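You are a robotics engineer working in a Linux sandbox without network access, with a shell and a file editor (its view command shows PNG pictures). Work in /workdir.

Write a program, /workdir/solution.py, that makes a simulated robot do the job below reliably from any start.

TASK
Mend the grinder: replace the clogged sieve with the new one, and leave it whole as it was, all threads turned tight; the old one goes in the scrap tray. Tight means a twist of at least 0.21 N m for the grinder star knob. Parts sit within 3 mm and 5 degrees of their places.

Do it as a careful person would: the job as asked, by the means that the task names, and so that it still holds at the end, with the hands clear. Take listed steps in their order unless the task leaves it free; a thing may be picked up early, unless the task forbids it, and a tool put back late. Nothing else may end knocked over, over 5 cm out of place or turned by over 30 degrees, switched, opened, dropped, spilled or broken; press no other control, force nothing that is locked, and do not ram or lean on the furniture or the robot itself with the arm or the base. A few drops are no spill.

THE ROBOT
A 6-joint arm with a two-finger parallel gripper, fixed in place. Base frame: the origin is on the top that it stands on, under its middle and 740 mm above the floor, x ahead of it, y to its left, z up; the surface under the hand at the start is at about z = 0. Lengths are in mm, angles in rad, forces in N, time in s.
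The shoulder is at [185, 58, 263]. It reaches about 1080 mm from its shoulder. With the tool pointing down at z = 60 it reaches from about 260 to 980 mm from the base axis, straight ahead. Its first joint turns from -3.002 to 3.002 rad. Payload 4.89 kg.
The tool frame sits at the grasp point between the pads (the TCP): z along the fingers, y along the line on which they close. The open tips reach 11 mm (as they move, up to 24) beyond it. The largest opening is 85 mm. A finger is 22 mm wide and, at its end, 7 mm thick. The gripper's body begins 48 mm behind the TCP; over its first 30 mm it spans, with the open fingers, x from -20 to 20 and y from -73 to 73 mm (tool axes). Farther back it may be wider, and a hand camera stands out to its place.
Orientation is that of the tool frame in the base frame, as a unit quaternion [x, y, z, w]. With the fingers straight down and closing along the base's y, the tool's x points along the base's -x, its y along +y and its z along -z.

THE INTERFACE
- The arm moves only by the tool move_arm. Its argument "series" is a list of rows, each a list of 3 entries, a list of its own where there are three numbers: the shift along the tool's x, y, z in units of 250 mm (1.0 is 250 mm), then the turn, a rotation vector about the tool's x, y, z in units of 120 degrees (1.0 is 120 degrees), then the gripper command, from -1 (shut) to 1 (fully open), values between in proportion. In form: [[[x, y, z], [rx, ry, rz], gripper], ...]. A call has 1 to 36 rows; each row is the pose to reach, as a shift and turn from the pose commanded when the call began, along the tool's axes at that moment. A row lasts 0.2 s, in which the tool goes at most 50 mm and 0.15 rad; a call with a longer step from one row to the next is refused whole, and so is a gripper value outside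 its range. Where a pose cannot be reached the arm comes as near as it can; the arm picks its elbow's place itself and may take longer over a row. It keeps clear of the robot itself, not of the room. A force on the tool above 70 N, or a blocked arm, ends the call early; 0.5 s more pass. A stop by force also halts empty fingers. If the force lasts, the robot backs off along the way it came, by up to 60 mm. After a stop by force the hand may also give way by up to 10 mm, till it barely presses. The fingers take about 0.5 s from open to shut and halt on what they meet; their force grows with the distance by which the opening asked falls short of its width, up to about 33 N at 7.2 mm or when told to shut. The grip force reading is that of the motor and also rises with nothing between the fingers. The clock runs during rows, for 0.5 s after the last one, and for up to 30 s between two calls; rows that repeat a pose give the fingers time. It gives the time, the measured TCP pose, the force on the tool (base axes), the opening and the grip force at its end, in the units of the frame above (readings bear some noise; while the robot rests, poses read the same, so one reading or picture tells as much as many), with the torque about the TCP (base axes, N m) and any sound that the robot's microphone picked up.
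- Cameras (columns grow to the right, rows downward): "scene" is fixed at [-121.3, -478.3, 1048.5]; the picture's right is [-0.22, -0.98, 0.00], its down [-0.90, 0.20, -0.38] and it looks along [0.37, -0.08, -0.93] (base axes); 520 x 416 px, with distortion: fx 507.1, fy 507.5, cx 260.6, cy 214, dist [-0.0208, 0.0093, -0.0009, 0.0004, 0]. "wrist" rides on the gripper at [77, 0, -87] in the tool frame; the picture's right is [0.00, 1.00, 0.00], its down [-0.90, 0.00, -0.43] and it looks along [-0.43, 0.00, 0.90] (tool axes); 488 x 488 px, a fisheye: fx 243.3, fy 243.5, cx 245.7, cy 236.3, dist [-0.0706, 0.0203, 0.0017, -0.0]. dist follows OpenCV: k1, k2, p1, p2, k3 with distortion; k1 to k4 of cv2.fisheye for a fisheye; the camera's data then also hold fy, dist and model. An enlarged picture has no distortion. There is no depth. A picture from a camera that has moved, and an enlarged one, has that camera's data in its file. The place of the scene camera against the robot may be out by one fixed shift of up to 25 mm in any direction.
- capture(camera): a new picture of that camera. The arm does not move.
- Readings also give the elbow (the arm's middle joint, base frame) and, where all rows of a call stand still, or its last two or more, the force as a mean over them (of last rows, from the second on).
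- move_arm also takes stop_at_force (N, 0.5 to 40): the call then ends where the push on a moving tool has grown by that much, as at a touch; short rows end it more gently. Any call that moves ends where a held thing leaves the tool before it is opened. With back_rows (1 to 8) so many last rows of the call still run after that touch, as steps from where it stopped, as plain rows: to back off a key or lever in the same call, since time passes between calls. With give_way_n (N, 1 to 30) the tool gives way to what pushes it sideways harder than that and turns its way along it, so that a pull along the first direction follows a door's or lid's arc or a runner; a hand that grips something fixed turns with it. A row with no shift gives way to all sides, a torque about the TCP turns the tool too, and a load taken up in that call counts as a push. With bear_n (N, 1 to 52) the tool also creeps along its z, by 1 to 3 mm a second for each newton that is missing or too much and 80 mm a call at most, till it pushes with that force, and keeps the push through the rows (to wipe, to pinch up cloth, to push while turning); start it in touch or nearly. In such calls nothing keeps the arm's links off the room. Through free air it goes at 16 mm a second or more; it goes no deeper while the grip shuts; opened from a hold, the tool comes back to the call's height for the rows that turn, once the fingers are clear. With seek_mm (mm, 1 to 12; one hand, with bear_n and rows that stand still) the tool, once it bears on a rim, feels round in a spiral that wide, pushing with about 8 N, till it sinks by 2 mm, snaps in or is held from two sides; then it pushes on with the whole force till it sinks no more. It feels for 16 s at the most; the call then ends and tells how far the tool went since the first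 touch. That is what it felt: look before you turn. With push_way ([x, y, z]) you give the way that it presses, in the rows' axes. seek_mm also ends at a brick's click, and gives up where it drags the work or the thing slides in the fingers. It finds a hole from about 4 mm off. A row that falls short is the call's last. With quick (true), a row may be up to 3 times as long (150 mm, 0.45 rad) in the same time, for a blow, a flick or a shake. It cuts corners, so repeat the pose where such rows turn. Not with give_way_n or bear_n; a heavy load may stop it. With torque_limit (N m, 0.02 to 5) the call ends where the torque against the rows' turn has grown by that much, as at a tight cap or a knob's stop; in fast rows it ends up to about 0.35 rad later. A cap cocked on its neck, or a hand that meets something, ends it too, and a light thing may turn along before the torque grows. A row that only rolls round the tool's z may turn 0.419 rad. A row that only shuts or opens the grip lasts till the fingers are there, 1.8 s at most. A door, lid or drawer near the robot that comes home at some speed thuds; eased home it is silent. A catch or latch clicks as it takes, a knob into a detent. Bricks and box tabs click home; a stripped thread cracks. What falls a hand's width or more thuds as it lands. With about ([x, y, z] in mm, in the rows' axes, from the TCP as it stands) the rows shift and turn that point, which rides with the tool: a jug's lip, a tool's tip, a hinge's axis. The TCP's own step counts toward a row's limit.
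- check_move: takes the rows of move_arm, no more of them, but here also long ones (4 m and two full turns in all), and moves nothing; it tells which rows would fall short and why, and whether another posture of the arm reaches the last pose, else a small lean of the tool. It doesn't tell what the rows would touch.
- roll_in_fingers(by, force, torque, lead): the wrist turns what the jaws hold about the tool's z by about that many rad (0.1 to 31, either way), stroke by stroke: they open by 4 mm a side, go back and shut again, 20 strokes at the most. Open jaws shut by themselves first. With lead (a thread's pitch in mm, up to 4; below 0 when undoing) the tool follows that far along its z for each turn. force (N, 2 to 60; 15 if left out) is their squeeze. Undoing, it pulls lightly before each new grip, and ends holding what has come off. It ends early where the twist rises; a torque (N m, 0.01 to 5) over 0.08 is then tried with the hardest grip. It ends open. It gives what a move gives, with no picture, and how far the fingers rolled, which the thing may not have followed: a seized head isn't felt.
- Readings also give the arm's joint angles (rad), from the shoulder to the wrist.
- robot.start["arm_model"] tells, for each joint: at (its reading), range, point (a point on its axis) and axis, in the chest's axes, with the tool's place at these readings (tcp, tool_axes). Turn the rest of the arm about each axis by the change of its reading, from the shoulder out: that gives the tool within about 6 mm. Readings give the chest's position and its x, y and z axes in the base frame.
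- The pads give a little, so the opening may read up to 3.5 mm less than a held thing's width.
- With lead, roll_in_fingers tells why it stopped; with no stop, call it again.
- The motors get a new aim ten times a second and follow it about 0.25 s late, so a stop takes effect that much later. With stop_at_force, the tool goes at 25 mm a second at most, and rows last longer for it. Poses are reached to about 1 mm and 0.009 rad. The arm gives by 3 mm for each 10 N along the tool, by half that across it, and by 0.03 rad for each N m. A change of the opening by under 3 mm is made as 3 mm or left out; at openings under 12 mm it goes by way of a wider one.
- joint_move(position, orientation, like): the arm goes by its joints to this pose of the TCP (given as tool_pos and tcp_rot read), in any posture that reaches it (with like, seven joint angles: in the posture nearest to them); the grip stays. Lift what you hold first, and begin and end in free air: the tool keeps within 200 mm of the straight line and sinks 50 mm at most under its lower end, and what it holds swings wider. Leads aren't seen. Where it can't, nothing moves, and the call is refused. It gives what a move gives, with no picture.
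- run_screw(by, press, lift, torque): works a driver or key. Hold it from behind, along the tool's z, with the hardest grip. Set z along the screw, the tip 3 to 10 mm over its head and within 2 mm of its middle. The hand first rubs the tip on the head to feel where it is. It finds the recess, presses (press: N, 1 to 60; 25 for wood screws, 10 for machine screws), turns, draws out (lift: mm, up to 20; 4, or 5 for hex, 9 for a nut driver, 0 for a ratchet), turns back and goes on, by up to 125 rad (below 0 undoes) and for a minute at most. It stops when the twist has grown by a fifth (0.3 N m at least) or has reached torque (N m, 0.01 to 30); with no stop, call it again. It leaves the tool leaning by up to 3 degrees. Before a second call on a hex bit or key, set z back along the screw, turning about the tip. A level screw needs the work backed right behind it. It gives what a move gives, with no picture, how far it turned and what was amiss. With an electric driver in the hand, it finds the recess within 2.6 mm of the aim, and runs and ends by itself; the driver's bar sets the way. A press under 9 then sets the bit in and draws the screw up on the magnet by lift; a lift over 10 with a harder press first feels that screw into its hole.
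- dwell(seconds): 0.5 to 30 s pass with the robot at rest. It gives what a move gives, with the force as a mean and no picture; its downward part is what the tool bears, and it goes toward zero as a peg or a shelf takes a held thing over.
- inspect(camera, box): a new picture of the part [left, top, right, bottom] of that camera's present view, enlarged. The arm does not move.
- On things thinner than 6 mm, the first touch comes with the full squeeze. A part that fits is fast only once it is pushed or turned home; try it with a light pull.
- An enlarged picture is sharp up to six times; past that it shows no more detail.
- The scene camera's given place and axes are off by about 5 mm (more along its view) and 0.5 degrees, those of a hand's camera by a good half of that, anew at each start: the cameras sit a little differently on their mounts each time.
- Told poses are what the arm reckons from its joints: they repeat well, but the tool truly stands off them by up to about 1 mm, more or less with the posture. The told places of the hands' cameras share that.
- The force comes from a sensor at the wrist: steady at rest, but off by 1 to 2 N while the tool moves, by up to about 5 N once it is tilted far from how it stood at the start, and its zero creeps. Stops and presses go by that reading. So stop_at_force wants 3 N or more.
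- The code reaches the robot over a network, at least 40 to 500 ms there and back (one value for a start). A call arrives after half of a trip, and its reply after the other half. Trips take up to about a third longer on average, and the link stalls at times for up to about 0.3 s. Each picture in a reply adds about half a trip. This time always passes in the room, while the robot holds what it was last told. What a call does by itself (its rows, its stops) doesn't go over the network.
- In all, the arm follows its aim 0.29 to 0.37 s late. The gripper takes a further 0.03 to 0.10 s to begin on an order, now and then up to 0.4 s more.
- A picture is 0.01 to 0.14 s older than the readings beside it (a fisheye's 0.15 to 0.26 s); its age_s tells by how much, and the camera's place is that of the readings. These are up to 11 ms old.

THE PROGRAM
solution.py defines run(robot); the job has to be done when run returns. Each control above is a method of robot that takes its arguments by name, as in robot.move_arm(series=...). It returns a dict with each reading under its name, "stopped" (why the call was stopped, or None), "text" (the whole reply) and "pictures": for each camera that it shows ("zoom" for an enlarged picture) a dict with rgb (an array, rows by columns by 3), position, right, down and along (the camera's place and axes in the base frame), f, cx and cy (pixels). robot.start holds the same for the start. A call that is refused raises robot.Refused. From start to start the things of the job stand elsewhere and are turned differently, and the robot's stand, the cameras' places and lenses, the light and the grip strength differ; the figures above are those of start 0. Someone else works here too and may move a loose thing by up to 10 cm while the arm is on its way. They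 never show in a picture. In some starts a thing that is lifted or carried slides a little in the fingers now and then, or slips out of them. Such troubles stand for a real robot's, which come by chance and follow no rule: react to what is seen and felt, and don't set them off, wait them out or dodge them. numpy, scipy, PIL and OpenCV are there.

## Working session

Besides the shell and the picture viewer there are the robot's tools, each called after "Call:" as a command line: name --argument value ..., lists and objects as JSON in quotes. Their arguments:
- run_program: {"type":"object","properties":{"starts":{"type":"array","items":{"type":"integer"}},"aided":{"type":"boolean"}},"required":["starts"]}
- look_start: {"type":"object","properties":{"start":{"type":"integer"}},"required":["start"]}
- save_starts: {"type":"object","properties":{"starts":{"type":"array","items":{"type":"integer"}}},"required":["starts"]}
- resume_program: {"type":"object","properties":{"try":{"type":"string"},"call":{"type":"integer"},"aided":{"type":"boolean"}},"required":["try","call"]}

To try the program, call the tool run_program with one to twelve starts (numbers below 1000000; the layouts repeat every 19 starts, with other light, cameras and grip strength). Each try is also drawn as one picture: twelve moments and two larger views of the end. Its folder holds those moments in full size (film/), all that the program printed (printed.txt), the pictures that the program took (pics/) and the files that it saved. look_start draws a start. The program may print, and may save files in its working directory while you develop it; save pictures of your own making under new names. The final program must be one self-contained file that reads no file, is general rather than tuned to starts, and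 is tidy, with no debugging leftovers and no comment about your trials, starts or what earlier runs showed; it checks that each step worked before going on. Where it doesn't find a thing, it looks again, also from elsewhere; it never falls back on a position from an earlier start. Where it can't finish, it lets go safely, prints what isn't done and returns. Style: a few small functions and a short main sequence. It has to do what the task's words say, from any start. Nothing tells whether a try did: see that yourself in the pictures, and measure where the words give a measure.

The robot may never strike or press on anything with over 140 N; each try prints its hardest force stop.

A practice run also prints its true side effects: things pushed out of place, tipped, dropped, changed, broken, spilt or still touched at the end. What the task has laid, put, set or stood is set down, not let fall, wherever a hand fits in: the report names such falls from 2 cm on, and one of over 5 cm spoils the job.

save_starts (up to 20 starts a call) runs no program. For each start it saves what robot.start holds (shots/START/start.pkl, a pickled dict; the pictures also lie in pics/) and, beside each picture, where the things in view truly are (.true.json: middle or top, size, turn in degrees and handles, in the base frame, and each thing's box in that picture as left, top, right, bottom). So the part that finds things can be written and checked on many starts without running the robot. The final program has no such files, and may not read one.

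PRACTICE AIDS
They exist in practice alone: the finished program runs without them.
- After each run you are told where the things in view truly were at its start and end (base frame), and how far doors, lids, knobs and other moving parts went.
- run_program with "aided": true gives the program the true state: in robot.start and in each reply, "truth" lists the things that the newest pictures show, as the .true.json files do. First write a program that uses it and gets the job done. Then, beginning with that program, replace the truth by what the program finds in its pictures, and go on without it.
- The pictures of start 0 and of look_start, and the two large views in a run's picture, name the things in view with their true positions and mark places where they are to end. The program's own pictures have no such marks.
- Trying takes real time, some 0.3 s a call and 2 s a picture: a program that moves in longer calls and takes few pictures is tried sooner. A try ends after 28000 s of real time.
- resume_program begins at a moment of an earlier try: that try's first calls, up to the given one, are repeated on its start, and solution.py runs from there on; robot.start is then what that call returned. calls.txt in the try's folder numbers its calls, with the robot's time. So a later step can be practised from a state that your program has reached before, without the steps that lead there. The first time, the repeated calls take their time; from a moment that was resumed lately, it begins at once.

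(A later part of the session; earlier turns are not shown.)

```bash
cd /workdir; sed -n 1,440p dev/main.py
```

```text
"""Mends the grain grinder: swaps its clogged sieve for the new one and closes it again.

Lengths are in mm and angles in rad. A pose is a 4x4 matrix in the base frame;
a part's origin is the middle of its underside.
"""
from contextlib import suppress
from dataclasses import dataclass

import cv2
import numpy as np
from scipy.ndimage import map_coordinates
from scipy.optimize import least_squares
from scipy.spatial import cKDTree
from scipy.spatial.transform import Rotation

UP = np.array([0.0, 0.0, 1.0])
TRIES = 6
SURVEY_Z = 330      # TCP height that clears everything on the bench
TRAVEL_Z = 235      # TCP height that clears the whole grinder
CLEARANCE = 14      # between a carried part and what lies beneath it
GAP = 12            # by which the open jaws are wider than a part
CERTAIN = 0.12      # by which a match that leaves no doubt exceeds the least that will do
WRIST_LIMIT = 3.0
STROKE = 0.4        # half the swing that the cover leaves the fingers round a knob
TIGHT = 0.32        # N m, well above the 0.21 asked for
FIRM = 0.42         # N m, beyond which a knob is turned no further


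class Mishap(Exception):
    """A step did not work, but may be tried again."""


class Failure(Exception):
    """The job cannot be finished."""


# ---------------------------------------------------------------- geometry

def wrap(angle):
    return (angle + np.pi) % (2 * np.pi) - np.pi


def unit(angle):
    return np.stack([np.cos(angle), np.sin(angle), np.zeros_like(angle)], -1)


def turn(rotvec):
    return Rotation.from_rotvec(rotvec).as_matrix()


def frame(origin, rotation=np.eye(3)):
    pose = np.eye(4)
    pose[:3, :3], pose[:3, 3] = rotation, origin
    return pose


def upright(origin, yaw=0.0):
    return frame(origin, turn(UP * yaw))


def downward(origin, yaw):
    """The tool pointing down, with its camera on the side of yaw."""
    return frame(origin, turn(UP * yaw) @ np.diag([1, -1, -1]))


def tilted(tool, angle, beyond=0.0):
    """The tool leant back from its camera's side, about a point that far beyond the TCP."""
    return tool @ frame([0, 0, beyond], turn([0, angle, 0])) @ frame([0, 0, -beyond])


def raised(pose, height):
    return frame(UP * height) @ pose


def at_height(pose, z):
    return raised(pose, z - pose[2, 3])


def at_least(pose, z):
    return at_height(pose, max(z, pose[2, 3]))


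def nudged(pose, step):
    """The pose shifted by step[:3] and turned by step[3:] about its origin, in base axes."""
    return frame(pose[:3, 3] + step[:3], turn(step[3:]) @ pose[:3, :3])


def leaning(toward, angle):
    """The turn that leans the vertical by this angle toward this direction."""
    return turn(angle * unit(toward + np.pi / 2))


def bearing(vector):
    return np.arctan2(vector[1], vector[0])


def heading(pose):
    return bearing(pose[:3, 0])


def lean(pose):
    return np.arccos(np.clip(pose[2, 2], -1, 1))


def apart(a, b):
    """The level distance between two poses."""
    return np.linalg.norm(a[:2, 3] - b[:2, 3])


def within(points, pose, half):
    """Whether points lie over the rectangle of these half sides about the pose."""
    return (np.abs(((points - pose[:3, 3]) @ pose[:3, :3])[..., :2]) < half).all(-1)


def grid(middle, half, step):
    t = np.arange(-half, half + step / 2, step)
    x, y = np.meshgrid(t, t)
    return np.dstack([x, y, 0 * x]) + middle


# ---------------------------------------------------------------- the parts

def rim(radius, z, face=1, wall=1, at=(0, 0), lobes=0.0, n=60):
    """A round edge between a level face (1 up, -1 down) and a wall (1 outer, -1 inner, 0 hidden).

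    Each point holds its place, the edge's direction and the normals of face and wall."""
    a = np.arange(n) * 2 * np.pi / n
    r = (radius + lobes * np.cos(5 * a))[:, None]
    along = r * unit(a + np.pi / 2) - 5 * lobes * np.sin(5 * a)[:, None] * unit(a)
    along /= np.linalg.norm(along, axis=1, keepdims=True)
    return np.stack([r * unit(a) + [*at, z], along, np.tile(UP * face, (n, 1)),
                     wall * np.cross(along, UP)], 1)


def rectangle(half_x, half_y, z):
    """The four upper edges of a box, in the form that rim gives."""
    return np.array([[(out + t * np.cross(UP, out)) * [half_x, half_y, 0] + UP * z,
                      np.cross(UP, out), UP, out]
                     for out in unit(np.arange(4) * np.pi / 2) for t in np.linspace(-0.97, 0.97, 22)])


def placed(edges, pose):
    edges = edges @ pose[:3, :3].T
    edges[:, 0] += pose[:3, 3]
    return edges


@dataclass(eq=False)
class Shape:
    edges: np.ndarray   # those that show when it stands
    body: np.ndarray    # those by which it is known any way up
    radius: float
    height: float
    grip: float     # TCP height above the underside
    width: float    # opening of the jaws that hold it
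    socket: float   # how far it sinks into or onto its place
    match: float    # the least agreement with a close picture that shows it standing
    likeness: float     # the same for pictures from all sides that show it toppled
    waist: tuple    # height and width at which it is taken when it lies toppled
    fold: int = 0   # its symmetry; 0 for a round part

    def stands(self, pose):
        return lean(pose) < min(0.1, 3 / self.radius)

    def turns(self, pose, count):
        """Evenly spread turns about its axis, within its symmetry."""
        angles = (np.arange(count) - count // 2) / count * 2 * np.pi / self.fold if self.fold else [0]
        return [pose[:3, :3] @ turn(UP * a) for a in angles]


@dataclass(eq=False)
class Part:
    name: str
    shape: Shape
    home: np.ndarray            # where it is put into the grinder
    pose: np.ndarray = None     # where it was last seen
    yaw: float = 0.0            # how the hand best stands to it
    before: list = None         # the survey from before it was picked up, till it stands again

    def point(self, height):
        """The point of its axis at this height above its underside."""
        return self.pose[:3] @ [0, 0, height, 1]

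    @property
    def middle(self):
        return self.point(self.shape.height / 2)


STUD_ANGLES = np.radians([210.0, 90.0, 330.0])
STUDS = 70 * unit(STUD_ANGLES)
KNOB_TOP = np.concatenate([rim(14.2, 21, lobes=1.16), rim(2.9, 21, wall=0, lobes=0.2, n=15)])
COVER_TOP = np.concatenate([rim(28, 93), rim(25.4, 93, wall=0), rim(52, 44)])
EARS = np.concatenate([rim(r, 8, wall=wall, at=stud[:2], n=24)
                       for stud in STUDS for r, wall in ((12, 1), (3.3, -1))])
KNOB_HEAD = np.concatenate([KNOB_TOP, rim(14.2, 8, face=-1, lobes=1.16)])
THROAT_TOP = np.concatenate([rim(29, 10), rim(29, 6, face=-1), rim(6.9, 28, wall=0, n=40)])
SIEVE_TOP = np.concatenate([rim(28.4, 34), rim(26.1, 34, wall=0)])
KNOB = Shape(KNOB_HEAD, np.concatenate([KNOB_HEAD, rim(8, 0, face=-1, n=30)]),
             radius=16, height=21, grip=29.5, width=30, socket=6, match=0.58, likeness=0.58, waist=(14.5, 30), fold=5)
COVER = Shape(np.concatenate([COVER_TOP, EARS]),
              np.concatenate([COVER_TOP, rim(52, 0, face=-1), rim(49, 0, face=-1, wall=0)]),
              radius=82, height=93, grip=90, width=55.5, socket=20, match=0.28, likeness=0.56, waist=(90, 55.5), fold=3)
THROAT = Shape(THROAT_TOP, np.concatenate([THROAT_TOP, rim(10.7, 28, n=30), rim(25, 0, face=-1),
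                                           rim(6.9, 0, face=-1, wall=0, n=40)]),
               radius=29, height=28, grip=36.5, width=21.5, socket=6, match=0.75, likeness=0.6, waist=(8, 58))
SIEVE = Shape(np.concatenate([SIEVE_TOP, rim(28.4, 0, face=-1, n=20), rim(26.1, 0, face=-1, wall=-1, n=20)]),
              np.concatenate([SIEVE_TOP, placed(SIEVE_TOP, downward(UP * 34, 0))]),
              radius=29, height=34, grip=35, width=57.5, socket=26, match=0.55, likeness=0.62, waist=(17, 57))
PLATE_Z, EAR_Z, ROTOR_Z, THROAT_Z, TRAY_Z = 82, 90, 108, 110, 4
THREAD = 6          # how far a knob screws down
STROKE_Z = 124      # TCP height at which the fingers hold a knob all along its thread
BOX_HALF, BOX_Z = (95, 90), 70
BERTH = (40, 205, 0)    # where the cover waits if it can: behind the grinder, away from the bench's edge
LEDGES = (BOX_Z, PLATE_Z, EAR_Z + THREAD / 2, THROAT_Z)     # where a fallen part may rest on the grinder
BASE = np.concatenate([rectangle(*BOX_HALF, BOX_Z), rectangle(117, 12, 8), rim(31, ROTOR_Z), rim(15, ROTOR_Z),
                       *[rim(r, PLATE_Z) for r in (50, 67, 84)],
                       *[rim(3, 102, at=stud[:2], n=6) for stud in STUDS]])
TRAY = np.concatenate([rectangle(60, 50, 28), rectangle(25, 15, TRAY_Z)])
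ROUND_GRINDER = np.concatenate([rim(84.2, PLATE_Z, n=90), placed(COVER_TOP, frame(UP * PLATE_Z))])
GRINDER = np.concatenate([ROUND_GRINDER] + [placed(KNOB_TOP, upright(stud + UP * EAR_Z, np.pi / 10))
                                            for stud in STUDS])


# ---------------------------------------------------------------- seeing

def sample(image, at):
    return cv2.remap(image, at.astype(np.float32), None, cv2.INTER_LINEAR)


class View:
    """A picture with its camera; mount is the camera's error, in its own axes."""

    def __init__(self, picture, mount=np.zeros(6)):
        self.camera = picture
        self.tone = cv2.GaussianBlur(np.log(picture["rgb"].astype(np.float32) + 15), (0, 0), 1.2)
        gx, gy = self.slope = [cv2.Sobel(self.tone, -1, *d, scale=1 / 8) for d in ((1, 0), (0, 1))]
        xx, yy, xy = (gx * gx).mean(2), (gy * gy).mean(2), (gx * gy).mean(2)
        self.steepness = np.sqrt(xx + yy)
        self.grain = np.dstack([xx - yy, 2 * xy]) / (xx + yy + 0.012 ** 2)[..., None]
        self.remount(mount)

    def remount(self, mount):
        axes = np.array([self.camera[k] for k in ("right", "down", "along")])
        self.eye = self.camera["position"] + mount[:3] @ axes
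        self.axes = turn(mount[3:]) @ axes

    def shrunk(self, scale):
        c = self.camera
        small = View({**c, "rgb": cv2.resize(c["rgb"], None, fx=scale, fy=scale, interpolation=cv2.INTER_AREA),
                      "f": c["f"] * scale, "fy": c.get("fy", c["f"]) * scale,
                      "cx": (c["cx"] + 0.5) * scale - 0.5, "cy": (c["cy"] + 0.5) * scale - 0.5})
        small.eye, small.axes = self.eye, self.axes
        return small

    def pixel(self, points):
        c = self.camera
        x, y, z = np.moveaxis((points - self.eye) @ self.axes.T, -1, 0)
        off = np.hypot(x, y) + 1e-9
        if c.get("model") == "fisheye":
            angle = np.arctan2(off, z)
            spread = angle * np.polyval([*c["dist"][::-1], 1], angle ** 2)
        else:
            spread = off / np.maximum(z, 1e-3)
            spread *= np.polyval([*c.get("dist", [0, 0])[1::-1], 1], np.minimum(spread, 1) ** 2)
        return np.stack([c["f"] * spread * x / off + c["cx"],
                         c.get("fy", c["f"]) * spread * y / off + c["cy"]], -1)

    def shows(self, points):
        at = self.pixel(points)
        return ((at > 0) & (at < self.tone.shape[1::-1])).all(-1)

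    def facing(self, edges, points):
        """Whether the face or the wall at each edge point looks toward the camera."""
        sight = self.eye - points
        return ((sight * edges[:, 2]).sum(-1) > 0) | ((sight * edges[:, 3]).sum(-1) > 0)

    def trace(self, edges, points):
        """Where edge points lie in the picture, and the edge's normals there."""
        at = self.pixel(points)
        way = self.pixel(points + edges[:, 1] / 2) - at
        return at, way[..., ::-1] * [1, -1] / (np.linalg.norm(way, axis=-1, keepdims=True) + 1e-9)


def agreement(view, edges, shifts=np.zeros((1, 3))):
    """How well the picture's edges run along the model's (-1 to 1), for each shift of the model."""
    scores = []
    for chunk in np.array_split(shifts, 1 + len(shifts) // 2000):
        points = edges[:, 0] + chunk[:, None]
        at, normal = view.trace(edges, points)
        grain, (nx, ny) = sample(view.grain, at), np.moveaxis(normal, -1, 0)
        along = grain[..., 0] * (nx * nx - ny * ny) + grain[..., 1] * 2 * nx * ny
        scores.append(np.average(along, 1, view.facing(edges, points) + 1e-9))
    return np.concatenate(scores)


def best(matches, count=None):
    return sorted(matches, key=lambda match: -match[0])[:count]


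def peaks(scores, places, spacing, count):
    """The indices of the best few places that lie this far apart."""
    for _ in range(count):
        top = scores.argmax()
        yield top
        scores = np.where(np.linalg.norm(places - places[top], axis=1) < spacing, -1, scores)


def search(views, edges, places, turns=(np.eye(3),), count=1):
    """The best few (score, pose) of the model among these places and turns."""
    places = places.reshape(-1, 3)
    shown = np.any([view.shows(places) for view in views], 0)
    places = places[shown] if shown.any() else places[:1]
    scores = np.array([np.mean([agreement(view, placed(edges, frame(0, t)), places) for view in views], 0)
                       for t in turns])
    return [(scores[:, i].max(), frame(places[i], turns[scores[:, i].argmax()]))
            for i in peaks(scores.max(0), places[:, :2], 15, count)]


def snap(view, edges, pose, reach):
    """Pairs the model's edge points with picture edges within reach; gives their misfit(pose)."""
    world = placed(edges, pose)
    seen = view.facing(world, world[:, 0])
    edges, world = edges[seen], world[seen]
    at, normal = view.trace(world, world[:, 0])
    scale = view.camera["f"] / np.linalg.norm(world[:, 0] - view.eye, axis=1)
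    steps = np.linspace(-1, 1, 41)
    line = at[:, None] + np.outer(np.maximum(reach * scale, 2), steps)[..., None] * normal[:, None]
    across = sum(sample(g, line) * normal[:, None, k, None] for k, g in enumerate(view.slope))
    strength = np.sqrt((across ** 2).mean(2))
    inner = strength[:, 1:-1]
    crests = inner * (inner > strength[:, :-2]) * (inner >= strength[:, 2:])
    pick = np.arange(len(at)), np.argmax(np.sqrt(crests) * np.exp(-steps[1:-1] ** 2), 1)
    found = line[:, 1:-1][pick]
    weight = crests[pick] ** 2 / (crests[pick] ** 2 + 0.012 ** 2) / scale
    return lambda pose: weight * ((view.pixel(placed(edges, pose)[:, 0]) - found) * normal).sum(1)


def solve(misfit, start, reach):
    """Robust least squares on unknowns that are scaled by their prior spread."""
    return least_squares(lambda x: np.concatenate([*misfit(x), 0.2 * reach * x]), start,
                         loss="cauchy", f_scale=0.25 * reach, max_nfev=15).x


def refine(views, edges, pose, slack, coarseness=1.0):
    """The (score, pose) that fits best nearby; slack is the spread of 3 shifts and 3 turns."""
    step = np.zeros(6)
    for reach in coarseness * np.array([2.0, 1.4, 1.0, 0.7, 0.6]):
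        pairs = [snap(view, edges, nudged(pose, step * slack), reach) for view in views]
        step = solve(lambda x: [misfit(nudged(pose, x * slack)) for misfit in pairs], step, reach)
    pose = nudged(pose, step * slack)
    return np.mean([agreement(view, placed(edges, pose)) for view in views]), pose


def spot_ears(view, pose):
    """The cover's pose turned to where its ears show, if that is clearly not where the pose has them."""
    angles = np.radians(np.arange(-15, 16))
    scores = [agreement(view, placed(EARS, pose @ upright(0, a)))[0] - 0.06 * (abs(a) > 0.03) for a in angles]
    return pose @ upright(0, angles[np.argmax(scores)])


def spot_lying(views, shape, middle, footings, admits):
    """The (score, pose) of a part that rests any way up near this place, on footings and in a pose admitted."""
    step, centred = 1.2 + shape.radius / 14, frame(-UP * shape.height / 2)
    edges = placed(shape.body, centred)
    coarse = [view.shrunk(2 / step * np.linalg.norm(middle - view.eye) / view.camera["f"]) for view in views]
    places = footings(grid([*middle[:2], 0], 11 * step, step))
    tilts = [leaning(2.4 * i, np.arccos(1 - i / 125)) for i in range(251)]

    def sift(matches):
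        return [(score * admits(pose @ centred), pose) for score, pose in matches]

    scores, poses = map(np.array, zip(*sift(match for tilt in tilts for match in search(
        coarse, edges[::4], places - UP * (edges[:, 0] @ tilt[2]).min(), [tilt], 2))))
    varied = peaks(scores, np.hstack([poses[:, :3, 2], poses[:, :3, 3] / shape.radius]), 0.4, 36)
    slack = np.array([3, 3, 3, 0.15, 0.15, 0.15])
    fits = [refine(coarse, edges, poses[i], slack, step) for i in varied]
    for count, fine in ((36, step / 2), (10, step / 4), (3, 1), (2, 1)):
        cube = np.array([grid(UP * z * fine, 2 * fine, fine) for z in range(-2, 3)])
        fits = [search(views, edges[::2], cube + pose[:3, 3], shape.turns(pose, 12 if shape is KNOB else 1))[0]
                for _, pose in best(fits, count)]
        fits = sift(refine(views, edges, pose, slack, max(fine, 1)) for _, pose in fits)
        score, pose = best(fits)[0]
        fits.append((score, pose @ downward(UP * (2 * shape.waist[0] - shape.height), 0)))
    return score, pose @ centred


def spot_changes(before, after, places, size, count):
    """The few places that look most changed between two sets of views from the same poses."""
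    change = 0
    for old, new in zip(before, after):
        differs = np.abs(new.tone - old.tone).max(2) - 1.5 * np.minimum(old.steepness, new.steepness)
        differs = cv2.GaussianBlur(np.clip(differs - 0.05, 0, 0.2), (0, 0), size / 3)
        change += np.sqrt(map_coordinates(differs, new.pixel(places).T[::-1], order=1))
    return [places[i] for i in peaks(change, places[:, :2], 2 * size, count) if change[i] > 0.2]


def spot_grinder(view, places):
    """Likely poses of the whole grinder in one picture, the best first."""
    outline = np.concatenate([GRINDER[::3], rectangle(*BOX_HALF, BOX_Z - 5)])
    turns = [turn(UP * a) for a in np.radians(np.arange(0, 360, 5))]
    found = [match for _, pose in search([view], ROUND_GRINDER[::3], places, count=10)
             for match in search([view], outline, grid(pose[:3, 3], 6, 2), turns)]
    return best(found)


def calibrate(views, rough):
    """Fits the grinder's pose and the hand camera's mount error to views from all round."""
    spread = np.array([3, 3, 5, 0.006, 0.006, 0.006, 10, 10, 0, 0, 0, 0.05])

    def grinder(x):
        for view in views:
            view.remount((x * spread)[:6])
        return nudged(rough, (x * spread)[6:])

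    def misfit(x):
        pose = grinder(x)
        return [pair(pose) for pair in pairs]

    near = np.array([grid(rough[:3, 3] + UP * z, 14, 1.4) for z in range(-16, 17, 4)])
    poses = [search([view], GRINDER[::3], near, [rough[:3, :3]])[0][1] for view in views]
    x = np.zeros(len(spread))
    for reach in (4.0, 3.0, 2.0, 1.4, 1.0, 0.7, 0.6):
        pairs = [snap(view, GRINDER, pose, reach) for view, pose in zip(views, poses)]
        x = solve(misfit, x, reach)
        poses = [grinder(x)] * len(views)
    score = np.mean([agreement(view, placed(GRINDER, poses[0])) for view in views])
    return score, poses[0], (x * spread)[:6]


def spot_tray(view, middle):
    """The pose of the red tray, its x along the long side, if the picture shows all of it."""
    places = grid([*middle[:2], 26], 500, 2)
    tone = sample(view.tone, view.pixel(places))
    red = np.uint8(tone[..., 0] - tone[..., 1:].max(2) > 0.55)
    for outline in cv2.findContours(red, cv2.RETR_EXTERNAL, cv2.CHAIN_APPROX_SIMPLE)[0]:
        corners = np.float32(places[outline[:, 0, 1], outline[:, 0, 0], :2])
        centre, size, degrees = cv2.minAreaRect(corners)
        if 108 < max(size) < 150 and 88 < min(size) < 130:
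            return upright([*centre, 0], np.radians(degrees + 90 * (size[1] > size[0])))
    return None
```

```bash
cd /workdir; sed -n 440,860p dev/main.py
```

```text
    return None


def bare_bench(view, places, middle):
    """Which of these points of the bench the picture shows plain and of the hue that lies round the middle."""
    at = view.pixel(places)
    tone = cv2.blur(sample(view.tone, at), (3, 3))
    light = tone.mean(2)
    hue = tone - light[..., None]
    around = (np.abs(np.linalg.norm(places - middle, axis=2) - 200) < 50) & view.shows(places)
    shade = np.maximum(np.median(light[around]) - light, 0)
    plain = (sample(view.steepness, at) < 0.025) & (shade < 0.7)
    plain &= np.linalg.norm(hue - np.median(hue[around & plain], 0), axis=2) < 0.027 + 0.07 * shade
    _, patch, stats, _ = cv2.connectedComponentsWithStats(np.uint8(plain), connectivity=4)
    return plain & (stats[patch, cv2.CC_STAT_AREA] > 600)


# ---------------------------------------------------------------- the arm

class Arm:
    """Moves by absolute poses: pose is the one measured, aim the last commanded, plumb the last pointing down."""

    def __init__(self, robot):
        self.robot, start = robot, robot.start
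        self.read(start)
        self.aim, self.plumb, self.opening = self.pose, self.pose, 85
        model = start["arm_model"]
        self.pivot = np.add(start["chest position"], model["point"][0])
        self.offset = np.subtract(model["tcp"], model["point"][0]) @ model["axis"][1]
        self.lens, self.lens_pose = View(start["pictures"]["wrist"]), self.pose
        self.mount = np.zeros(6)

    def read(self, reply):
        self.pose = frame(reply["tool_pos"], Rotation.from_quat(reply["tcp_rot"]).as_matrix())
        self.lift, self.twist = reply["ft_force"][2], reply["torque"][2]
        self.width = reply["gripper_width"]

    def take_bearings(self):
        """Takes the measured pose for the aim, but keeps the aim's turn if that is as good as reached."""
        reached = np.linalg.norm((self.pose - self.aim)[:3, :3]) < 0.025
        self.aim = frame(self.pose[:3, 3], (self.aim if reached else self.pose)[:3, :3])

    def azimuth(self, place):
        x, y, _ = place - self.pivot
        return np.arctan2(y, x) - np.arcsin(min(1, self.offset / np.hypot(x, y)))

    def wrist(self, place, yaw):
        """The last joint's angle with the tool pointing down; 0 turns the camera to the base."""
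        return wrap(self.azimuth(place) + np.pi - yaw)

    def within_limit(self, place, yaw):
        wrist = self.wrist(place, yaw)
        return yaw + wrist - np.clip(wrist, -WRIST_LIMIT, WRIST_LIMIT)

    def above(self, place, z, wrist=0.0):
        return downward([*place[:2], z], self.azimuth(place) + np.pi - wrist)

    def line(self, start, goal, step=45, arc=0.14):
        """The poses of a straight move, turning the way that the wrist can."""
        a, b = start[:3, 3], goal[:3, 3]
        swing = wrap(self.azimuth(b) - self.azimuth(a))
        swing += self.wrist(a, heading(start)) - self.wrist(b, heading(goal))
        if abs(wrap(swing)) < 0.05 and np.linalg.norm(b - a) < 10:
            swing = wrap(swing)
        rest = Rotation.from_matrix((turn(UP * swing) @ start[:3, :3]).T @ goal[:3, :3]).as_rotvec()
        n = 1 + int(max(np.linalg.norm(b - a) / step, (abs(swing) + np.linalg.norm(rest)) / arc))
        return [frame(a + (b - a) * f, turn(UP * swing * f) @ start[:3, :3] @ turn(rest * f))
                for f in np.arange(1, n + 1) / n]

    def rows(self, way):
        """The rows for (pose, opening) pairs, with turns that run on past half a turn."""
        rows, last = [], np.array([0, 0, 0, 1])
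        for pose, opening in way:
            step = np.linalg.inv(self.aim) @ pose
            quaternion = Rotation.from_matrix(step[:3, :3]).as_quat()
            last = quaternion * np.sign(quaternion @ last)
            twist = 2 * last[:3] / np.sinc(np.arccos(np.clip(last[3], -1, 1)) / np.pi)
            rows.append([list(step[:3, 3] / 250), list(twist / np.radians(120)), opening / 42.5 - 1])
        return rows

    def follow(self, way, **options):
        """Runs through (pose, opening) pairs; True if a touch or twist asked for ended it."""
        for i in range(0, len(way), 36):
            start, part = self.aim, way[i:i + 36]
            if start[2, 2] < -0.999:
                self.plumb = downward(start[:3, 3], heading(start))
            reply = self.robot.move_arm(series=self.rows(part), **options)
            self.read(reply)
            self.aim, self.opening = part[-1]
            stopped = reply["stopped"] or ""
            askew = np.linalg.norm((self.pose - self.aim)[:3, :3]) > 0.15
            if "on the row's line" in stopped:
                run = self.aim[:3, 3] - start[:3, 3]
                rest = (self.pose - self.aim)[:3, 3] @ run / (run @ run + 1e-9)
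                self.aim = self.pose if askew else frame(rest * run) @ self.aim
            elif stopped or askew or np.linalg.norm((self.pose - self.aim)[:3, 3]) > 12:
                self.aim = self.pose
                if "torque grew" not in stopped:
                    raise Mishap(stopped or "a pose is out of reach")
            if stopped:
                return True
        return False

    def go(self, *goals, **options):
        way = [pose for a, b in zip([self.aim, *goals], goals) for pose in self.line(a, b)]
        return self.follow([(pose, self.opening) for pose in way + way[-1:]], **options)

    def feel(self, height, force):
        """Goes straight up or down, slowly; True if it met that force on the way."""
        return self.go(raised(self.aim, height), stop_at_force=force)

    def seek(self):
        """Bears down lightly and feels round in a small spiral for a hole."""
        self.read(self.robot.move_arm(series=self.rows([(self.aim, self.opening)] * 2), bear_n=8, seek_mm=4))
        self.take_bearings()

    def jaws(self, opening):
        self.follow([(self.aim, opening)] * 2)

    def loosen(self):
        self.jaws(min(self.width + 8, 85))

    def hop(self, goal, z, **options):
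        """Goes to the goal, crossing no lower than the height z; True if a touch ended it."""
        self.go(at_least(self.aim, z))
        self.take_bearings()
        return self.go(at_least(goal, z), **options) or self.go(goal, **options)

    def rise(self, height):
        """Goes up slowly and brings the tool back to pointing down, here or where it last did so."""
        up = raised(self.aim, height)
        here = downward(up[:3, 3], heading(up))
        self.go(*([here] if self.reaches(here) else [up, at_height(self.plumb, up[2, 3])]), stop_at_force=20)

    def settle(self, goal, below=0.0):
        """Corrects the aim till the point that far below the TCP measures on its goal."""
        for _ in range(5):
            miss = (goal - self.pose)[:3] @ [0, 0, below, 1]
            swing = wrap(heading(goal) - heading(self.pose))
            if np.linalg.norm(miss[:2]) < 0.45 and abs(miss[2]) < 1 and abs(swing) < 0.005:
                return
            self.go(nudged(self.aim, np.r_[miss, UP * swing] * 0.8))

    def reaches(self, *goals):
        way = [pose for a, b in zip([self.aim, *goals], goals) for pose in self.line(a, b, 200, 1.0)]
        reply = self.robot.check_move(series=self.rows((pose, self.opening) for pose in way[:36]))
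        return "fall short" not in reply["text"]

    def transit(self, goal):
        """Goes to a pose high above the bench, by the joints where a straight line is barred."""
        z = max(goal[2, 3], self.aim[2, 3])
        if not self.reaches(*self.line(at_height(self.aim, z), at_height(goal, z), 60, 0.3)):
            self.go(at_height(self.aim, z))
            place, quaternion = goal[:3, 3], Rotation.from_matrix(goal[:3, :3]).as_quat()
            like = [self.azimuth(place), *self.robot.start["joint angles"][1:-1], self.wrist(place, heading(goal))]
            self.read(self.robot.joint_move(position=[*place[:2], z + 70], orientation=list(quaternion), like=like))
            self.aim = self.pose
        self.hop(goal, z)

    def look(self):
        return View(self.robot.capture(camera="wrist")["pictures"]["wrist"], self.mount)

    def zoom(self, point, radius):
        """An enlarged picture of the ball of this radius about the point."""
        self.lens.remount(self.mount)
        point = (self.lens_pose @ np.linalg.inv(self.pose) @ [*point, 1])[:3]
        half = max(41, radius * self.lens.camera["f"] / np.linalg.norm(point - self.lens.eye))
        size = np.array(self.lens.tone.shape[1::-1])
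        middle = np.clip(self.lens.pixel(point), 20, size - 20)
        box = [*np.maximum(middle - half, 0), *np.minimum(middle + half, size)]
        reply = self.robot.inspect(camera="wrist", box=[int(b) for b in box])
        return View(reply["pictures"]["zoom"], self.mount)


# ---------------------------------------------------------------- the bench

def hand(opening):
    """Boxes round fingers, links, knuckles and camera: middle x, half x, half y, depth below the TCP."""
    return np.array([[0, 11, opening / 2 + 10, 24], [0, 20, opening / 2 + 32, -10],
                     [0, 20, 73, -45], [30, 78, 45, -68]])


def gaps(points, tool, opening):
    """For each box of the hand and each point: the level gap, and the TCP height that clears it."""
    x, y, z = ((points - tool[:3, 3] * [1, 1, 0]) @ turn(UP * heading(tool))).T
    middle, half_x, half_y, depth = hand(opening).T[..., None]
    return np.maximum(np.abs(x - middle) - half_x, np.abs(y) - half_y), z + depth


def room(points, tool, opening):
    """How far the hand stands from the nearest of these points, up to 20 mm."""
    gap, height = gaps(points, tool, opening)
    return gap[height > tool[2, 3]].min(initial=20)


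def headroom(points, tool, opening, radius=0, hang=0):
    """The least TCP height at which the hand, and a thing hanging in it, clear these points."""
    gap, height = gaps(points, tool, opening)
    beneath = np.linalg.norm(points[:, :2] - tool[:2, 3], axis=1) < radius + 6
    return max(height[gap < 6].max(initial=0), points[beneath, 2].max(initial=0) + hang)


class Bench:
    """What stands where: the grinder, its parts, the tray and whatever else is not bare bench."""

    def __init__(self):
        self.knobs = [Part(f"star knob {i + 1}", KNOB, frame(stud + UP * (EAR_Z + THREAD)))
                      for i, stud in enumerate(STUDS)]
        self.cover = Part("cover", COVER, frame(UP * PLATE_Z))
        self.throat = Part("feed throat", THROAT, frame(UP * THROAT_Z))
        self.old = Part("clogged sieve", SIEVE, frame(UP * PLATE_Z))
        self.new = Part("new sieve", SIEVE, frame(UP * PLATE_Z))
        self.parts = [*self.knobs, self.cover, self.throat, self.old, self.new]
        self.grinder = self.axis = self.berth = self.tray = self.places = self.bare = self.views = None
        self.once_bare = False

    def set_grinder(self, grinder, yaw):
        self.grinder, self.axis, self.berth = grinder, grinder[:3, 3], grinder @ frame(BERTH)
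        self.places = grid(self.axis, 500, 5)
        for part in self.parts:
            part.pose = part.home = grinder @ part.home
            part.yaw = yaw
        for knob, angle in zip(self.knobs, STUD_ANGLES):
            knob.pose, knob.yaw = raised(knob.home, -THREAD), heading(grinder) + angle

    def bare_in(self, views):
        return np.any([bare_bench(view, self.places, self.axis) for view in views], 0)

    def chart(self, views):
        self.views, self.bare = views, self.bare_in(views)
        self.once_bare = self.once_bare | self.bare
        trays = [tray for view in views if (tray := spot_tray(view, self.axis)) is not None]
        if trays and (self.tray is None or apart(self.tray, trays[0]) > 15):
            self.tray = trays[0]

    def known(self, skip=None):
        things = [(BASE, self.grinder), (TRAY, self.tray)]
        things += [(part.shape.edges, part.pose) for part in self.parts if part is not skip]
        return np.concatenate([placed(edges, pose)[:, 0] for edges, pose in things if pose is not None])

    def relief(self):
        """The heights of unknown things: tall if large and far out, but for strayed parts and the floor in front."""
        strange = ~self.bare & (cKDTree(self.known()[:, :2]).query(self.places[..., :2])[0] > 35)
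        _, patch, stats, _ = cv2.connectedComponentsWithStats(np.uint8(strange))
        size = 7 * np.sqrt(stats[patch, cv2.CC_STAT_AREA])
        x, y, _ = np.moveaxis((self.places - self.axis) @ self.grinder[:3, :3], 2, 0)
        front, behind = np.where(size > 380, 20, 110), 2.5 * np.maximum(np.hypot(x, y) - 110, 1)
        height = np.minimum(size, np.where(y < -BOX_HALF[1], front, behind))
        return strange * np.where(self.once_bare, np.minimum(height, 140), height)

    def obstacles(self, skip=None):
        """Points on the tops of all things but this part."""
        height = self.relief()
        return np.concatenate([self.known(skip), (self.places + UP * height[..., None])[height > 0]])

    def free_places(self, part, near):
        """Places with room for the part, off the sieves' ways and the cover's berth, the nearest first."""
        ends = [pose[:3, 3] for pose in (self.tray, self.new.pose) if pose is not None]
        taken = np.concatenate([self.obstacles(part), *np.linspace(self.axis, ends, 30)])
        if part.shape is KNOB:
            taken = np.concatenate([taken, placed(rim(COVER.radius, 0), self.berth)[:, 0]])
        places = self.places[::2, ::2].reshape(-1, 3)
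        places = places[cKDTree(taken[:, :2]).query(places[:, :2])[0] > part.shape.radius + 28]
        return places[np.argsort(np.linalg.norm(places - near[:3, 3], axis=1))]

    def footings(self, places):
        """Where a thing may rest over these places of the bench."""
        on_box = within(places, self.grinder, BOX_HALF)
        return np.concatenate([places[~on_box] + UP * TRAY_Z / 2, *[places[on_box] + UP * z for z in LEDGES]])

    def hiding_places(self, part, views):
        """Where these pictures may show a lost part: on the bench, in the tray or on the grinder."""
        places = grid(self.axis, 450, 3).reshape(-1, 3)
        to_open, to_clutter = (cKDTree(self.places[mask]).query(places)[0]
                               for mask in (self.relief() < 250, ~self.bare_in(views)))
        on_box = within(places, self.grinder, BOX_HALF)
        found = [places[~on_box & (to_open < part.shape.radius / 2 + 20) & (to_clutter < 25)],
                 self.footings(places[on_box])]
        if self.tray is not None:
            found.append(places[within(places, self.tray, (50, 40))] + UP * TRAY_Z)
        found = np.concatenate(found)
        return found[self.vacant(part, found + UP * part.shape.height / 2)]

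    def vacant(self, part, middles):
        """Whether the part could have its middle here: on top of its home, or where no other part is."""
        others = cKDTree([other.middle for other in self.parts if other is not part])
        x, y, z = (middles - part.home[:3, 3]).T
        spacing = max(23, 0.6 * part.shape.radius)
        homely = (np.hypot(x, y) < spacing) & (z > part.shape.height / 2 - 4)
        return homely | (others.query(middles)[0] > spacing)

    def admits(self, part, pose):
        """Whether the part could lie so, sunk neither into the grinder nor into another part."""
        points = placed(part.shape.body, pose)[:, 0]
        out = np.linalg.norm((points - self.axis)[:, :2], axis=1)
        ground = np.select([out < 13, out < 78, within(points, self.grinder, np.subtract(BOX_HALF, 6))],
                           [ROTOR_Z, PLATE_Z, BOX_Z])
        return (points[:, 2] > ground - 7).all() and self.vacant(part, pose[:3] @ [0, 0, part.shape.height / 2, 1])

    def is_home(self, part):
        pose, home = part.pose, part.home
        if part.shape is COVER and abs(wrap(3 * (heading(pose) - heading(home)))) > 3 * 0.15:
            return False
        return apart(pose, home) < 3 and pose[2, 3] < home[2, 3] + 3 and part.shape.stands(pose)

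    def is_scrapped(self, part):
        return within(part.middle, self.tray, (42, 32)) and part.middle[2] < TRAY_Z + part.shape.radius + 2


# ---------------------------------------------------------------- the job

class Job:
    def __init__(self, robot):
        self.robot, self.arm, self.bench = robot, Arm(robot), Bench()
        self.held = self.hold = None    # the part in the fingers and its pose in the tool frame

    # Finding things

    def sight_grinder(self):
        """Looks outward from near the base for the grinder, first the way that the scene camera shows it."""
        arm = self.arm
        places = grid(0, 950, 5)
        places = places[np.abs(np.linalg.norm(places, axis=2) - 625) < 325]
        score, lead = spot_grinder(View(self.robot.capture(camera="scene")["pictures"]["scene"]), places)[0]
        ways = [bearing(arm.pose[:3, 3]) + 0.3 * k for k in (0, 1, 2, -1, -2, -3, -4, -5, 3, 4, 5, 6)]
        for way in [bearing(lead[:3, 3])] * int(score > 0.5) + ways:
            with suppress(Mishap, self.robot.Refused):
                arm.transit(downward(420 * unit(way) + UP * (SURVEY_Z + 50), way + np.pi))
                near = places[np.linalg.norm(places - 600 * unit(way), axis=1) < 300]
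                score, pose = spot_grinder(arm.look(), near)[0]
                if score > 0.36:
                    arm.transit(arm.above(pose[:3, 3], SURVEY_Z))
                    score, pose = spot_grinder(arm.look(), grid(pose[:3, 3], 120, 4))[0]
                    if score > 0.36:
                        return pose
        raise Failure("the grinder was not found")

    def measure(self):
        """Looks at the grinder from the side of each knob, which also calibrates the hand camera."""
        arm, rough, views = self.arm, self.sight_grinder(), []
        axis, angles = rough[:3, 3], STUD_ANGLES + heading(rough)
        for angle in sorted(angles, key=lambda a: arm.wrist(axis, a)):
            knob = axis + 70 * unit(angle)
            yaw = np.mean(self.swing(knob, angle))
            arm.hop(downward(axis + UP * TRAVEL_Z, arm.within_limit(axis, yaw)), TRAVEL_Z)
            views.append(arm.zoom(axis + UP * 110, 105))
            arm.hop(downward(knob + UP * 160, yaw), TRAVEL_Z)
            views.append(arm.zoom(knob + UP * 110, 45))
        score, grinder, mount = calibrate(views, rough)
        if score < 0.35:
            raise Mishap("the grinder could not be measured")
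        arm.mount = mount
        self.bench.set_grinder(grinder, min(angles, key=lambda a: abs(arm.wrist(axis, a))))

    def survey(self):
        """Looks round from above the grinder and charts the bench."""
        arm, views = self.arm, {}
        arm.go(at_least(arm.aim, TRAVEL_Z))
        arm.jaws(85)
        for wrist in np.copysign(2.1, arm.wrist(arm.aim[:3, 3], heading(arm.aim))) * np.array([1, 0, -1]):
            arm.hop(arm.above(self.bench.axis, SURVEY_Z, wrist), TRAVEL_Z)
            views[wrist] = arm.look()
        self.bench.chart([views[wrist] for wrist in sorted(views)])

    def hover(self, goal):
        """Goes to this pose, or above what stands there, and slowly by tall things; False if barred."""
        arm, obstacles = self.arm, self.bench.obstacles()
        way = arm.line(arm.aim, goal, 10)
        clear = [headroom(obstacles, pose, arm.opening) + 15 for pose in way]
        goal = at_least(goal, clear[-1] if clear[-1] < SURVEY_Z else TRAVEL_Z)
        z = min(max(*clear, TRAVEL_Z if len(way) > 6 else 0), SURVEY_Z)
        if room(obstacles, goal, arm.opening) < -25 or not arm.reaches(at_least(arm.aim, z), at_least(goal, z), goal):
            return False
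        return not arm.hop(goal, z, **({"stop_at_force": 8} if z == SURVEY_Z else {}))

    def look_round(self, place, z, look):
        """Pictures from all sides that the hand gets to, above a place or on the grinder's side of it."""
        inward = unit(bearing(self.bench.axis - place))
        return [look() for wrist in (2.1, 0, -2.1)
                if any(self.hover(self.arm.above(place + back * inward, z + back / 2, wrist)) for back in (0, 60, 120))]

    def examine(self, part, guess=None):
        """Looks closely where the part should stand; True if it is there, with its pose renewed."""
        shape, guess = part.shape, part.pose if guess is None else guess
        place = guess[:3, 3]
        above = downward(place + UP * (shape.grip + 60), self.grip_yaw(part, guess))
        if not (shape.stands(guess) and self.hover(above)):
            return False
        view = self.arm.zoom(place + UP * shape.height * 0.6, shape.radius + 28)
        turns = shape.turns(guess, 12 if shape is KNOB else 24)
        _, pose = search([view], shape.edges[::2], grid(place, 12, 0.8), turns)[0]
        score, pose = refine([view], shape.edges, pose, np.array([2, 2, 1, 0, 0, 0.1 * bool(shape.fold)]))
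        needed = shape.match if apart(pose, part.home) < 5 else max(shape.match, 0.48)
        if score < needed or not self.bench.admits(part, pose):
            return False
        part.pose, part.before = pose, None
        return True

    def scrutinize(self, part, middle):
        """Looks at a place from all sides; gives the (score, pose) of the part there, any way up."""
        bench, shape = self.bench, part.shape
        views = self.look_round(middle, middle[2] + shape.height + 90,
                                lambda: self.arm.zoom(middle, 1.4 * shape.radius + 25))
        if len(views) < 2:
            return 0, None
        score, pose = spot_lying(views, shape, middle, bench.footings, lambda pose: bench.admits(part, pose))
        if score < 0.6 * shape.match:
            return 0, None
        if shape is SIEVE and pose[:3, 2] @ (UP - 0.3 * unit(self.arm.azimuth(middle))) < 0:
            pose = pose @ downward(UP * shape.height, 0)
        if shape.stands(pose):
            pose = upright(pose[:3, 3], heading(part.pose))
            if score > shape.likeness + CERTAIN:
                part.pose = pose
            return float(self.examine(part, pose)), part.pose
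        return score - 0.15 * (len(views) < 3), pose

    def identify(self, part, middles):
        """Scrutinizes these places till one clearly holds the part; True if the best will do."""
        score, pose = part.shape.likeness, None
        for middle in middles:
```

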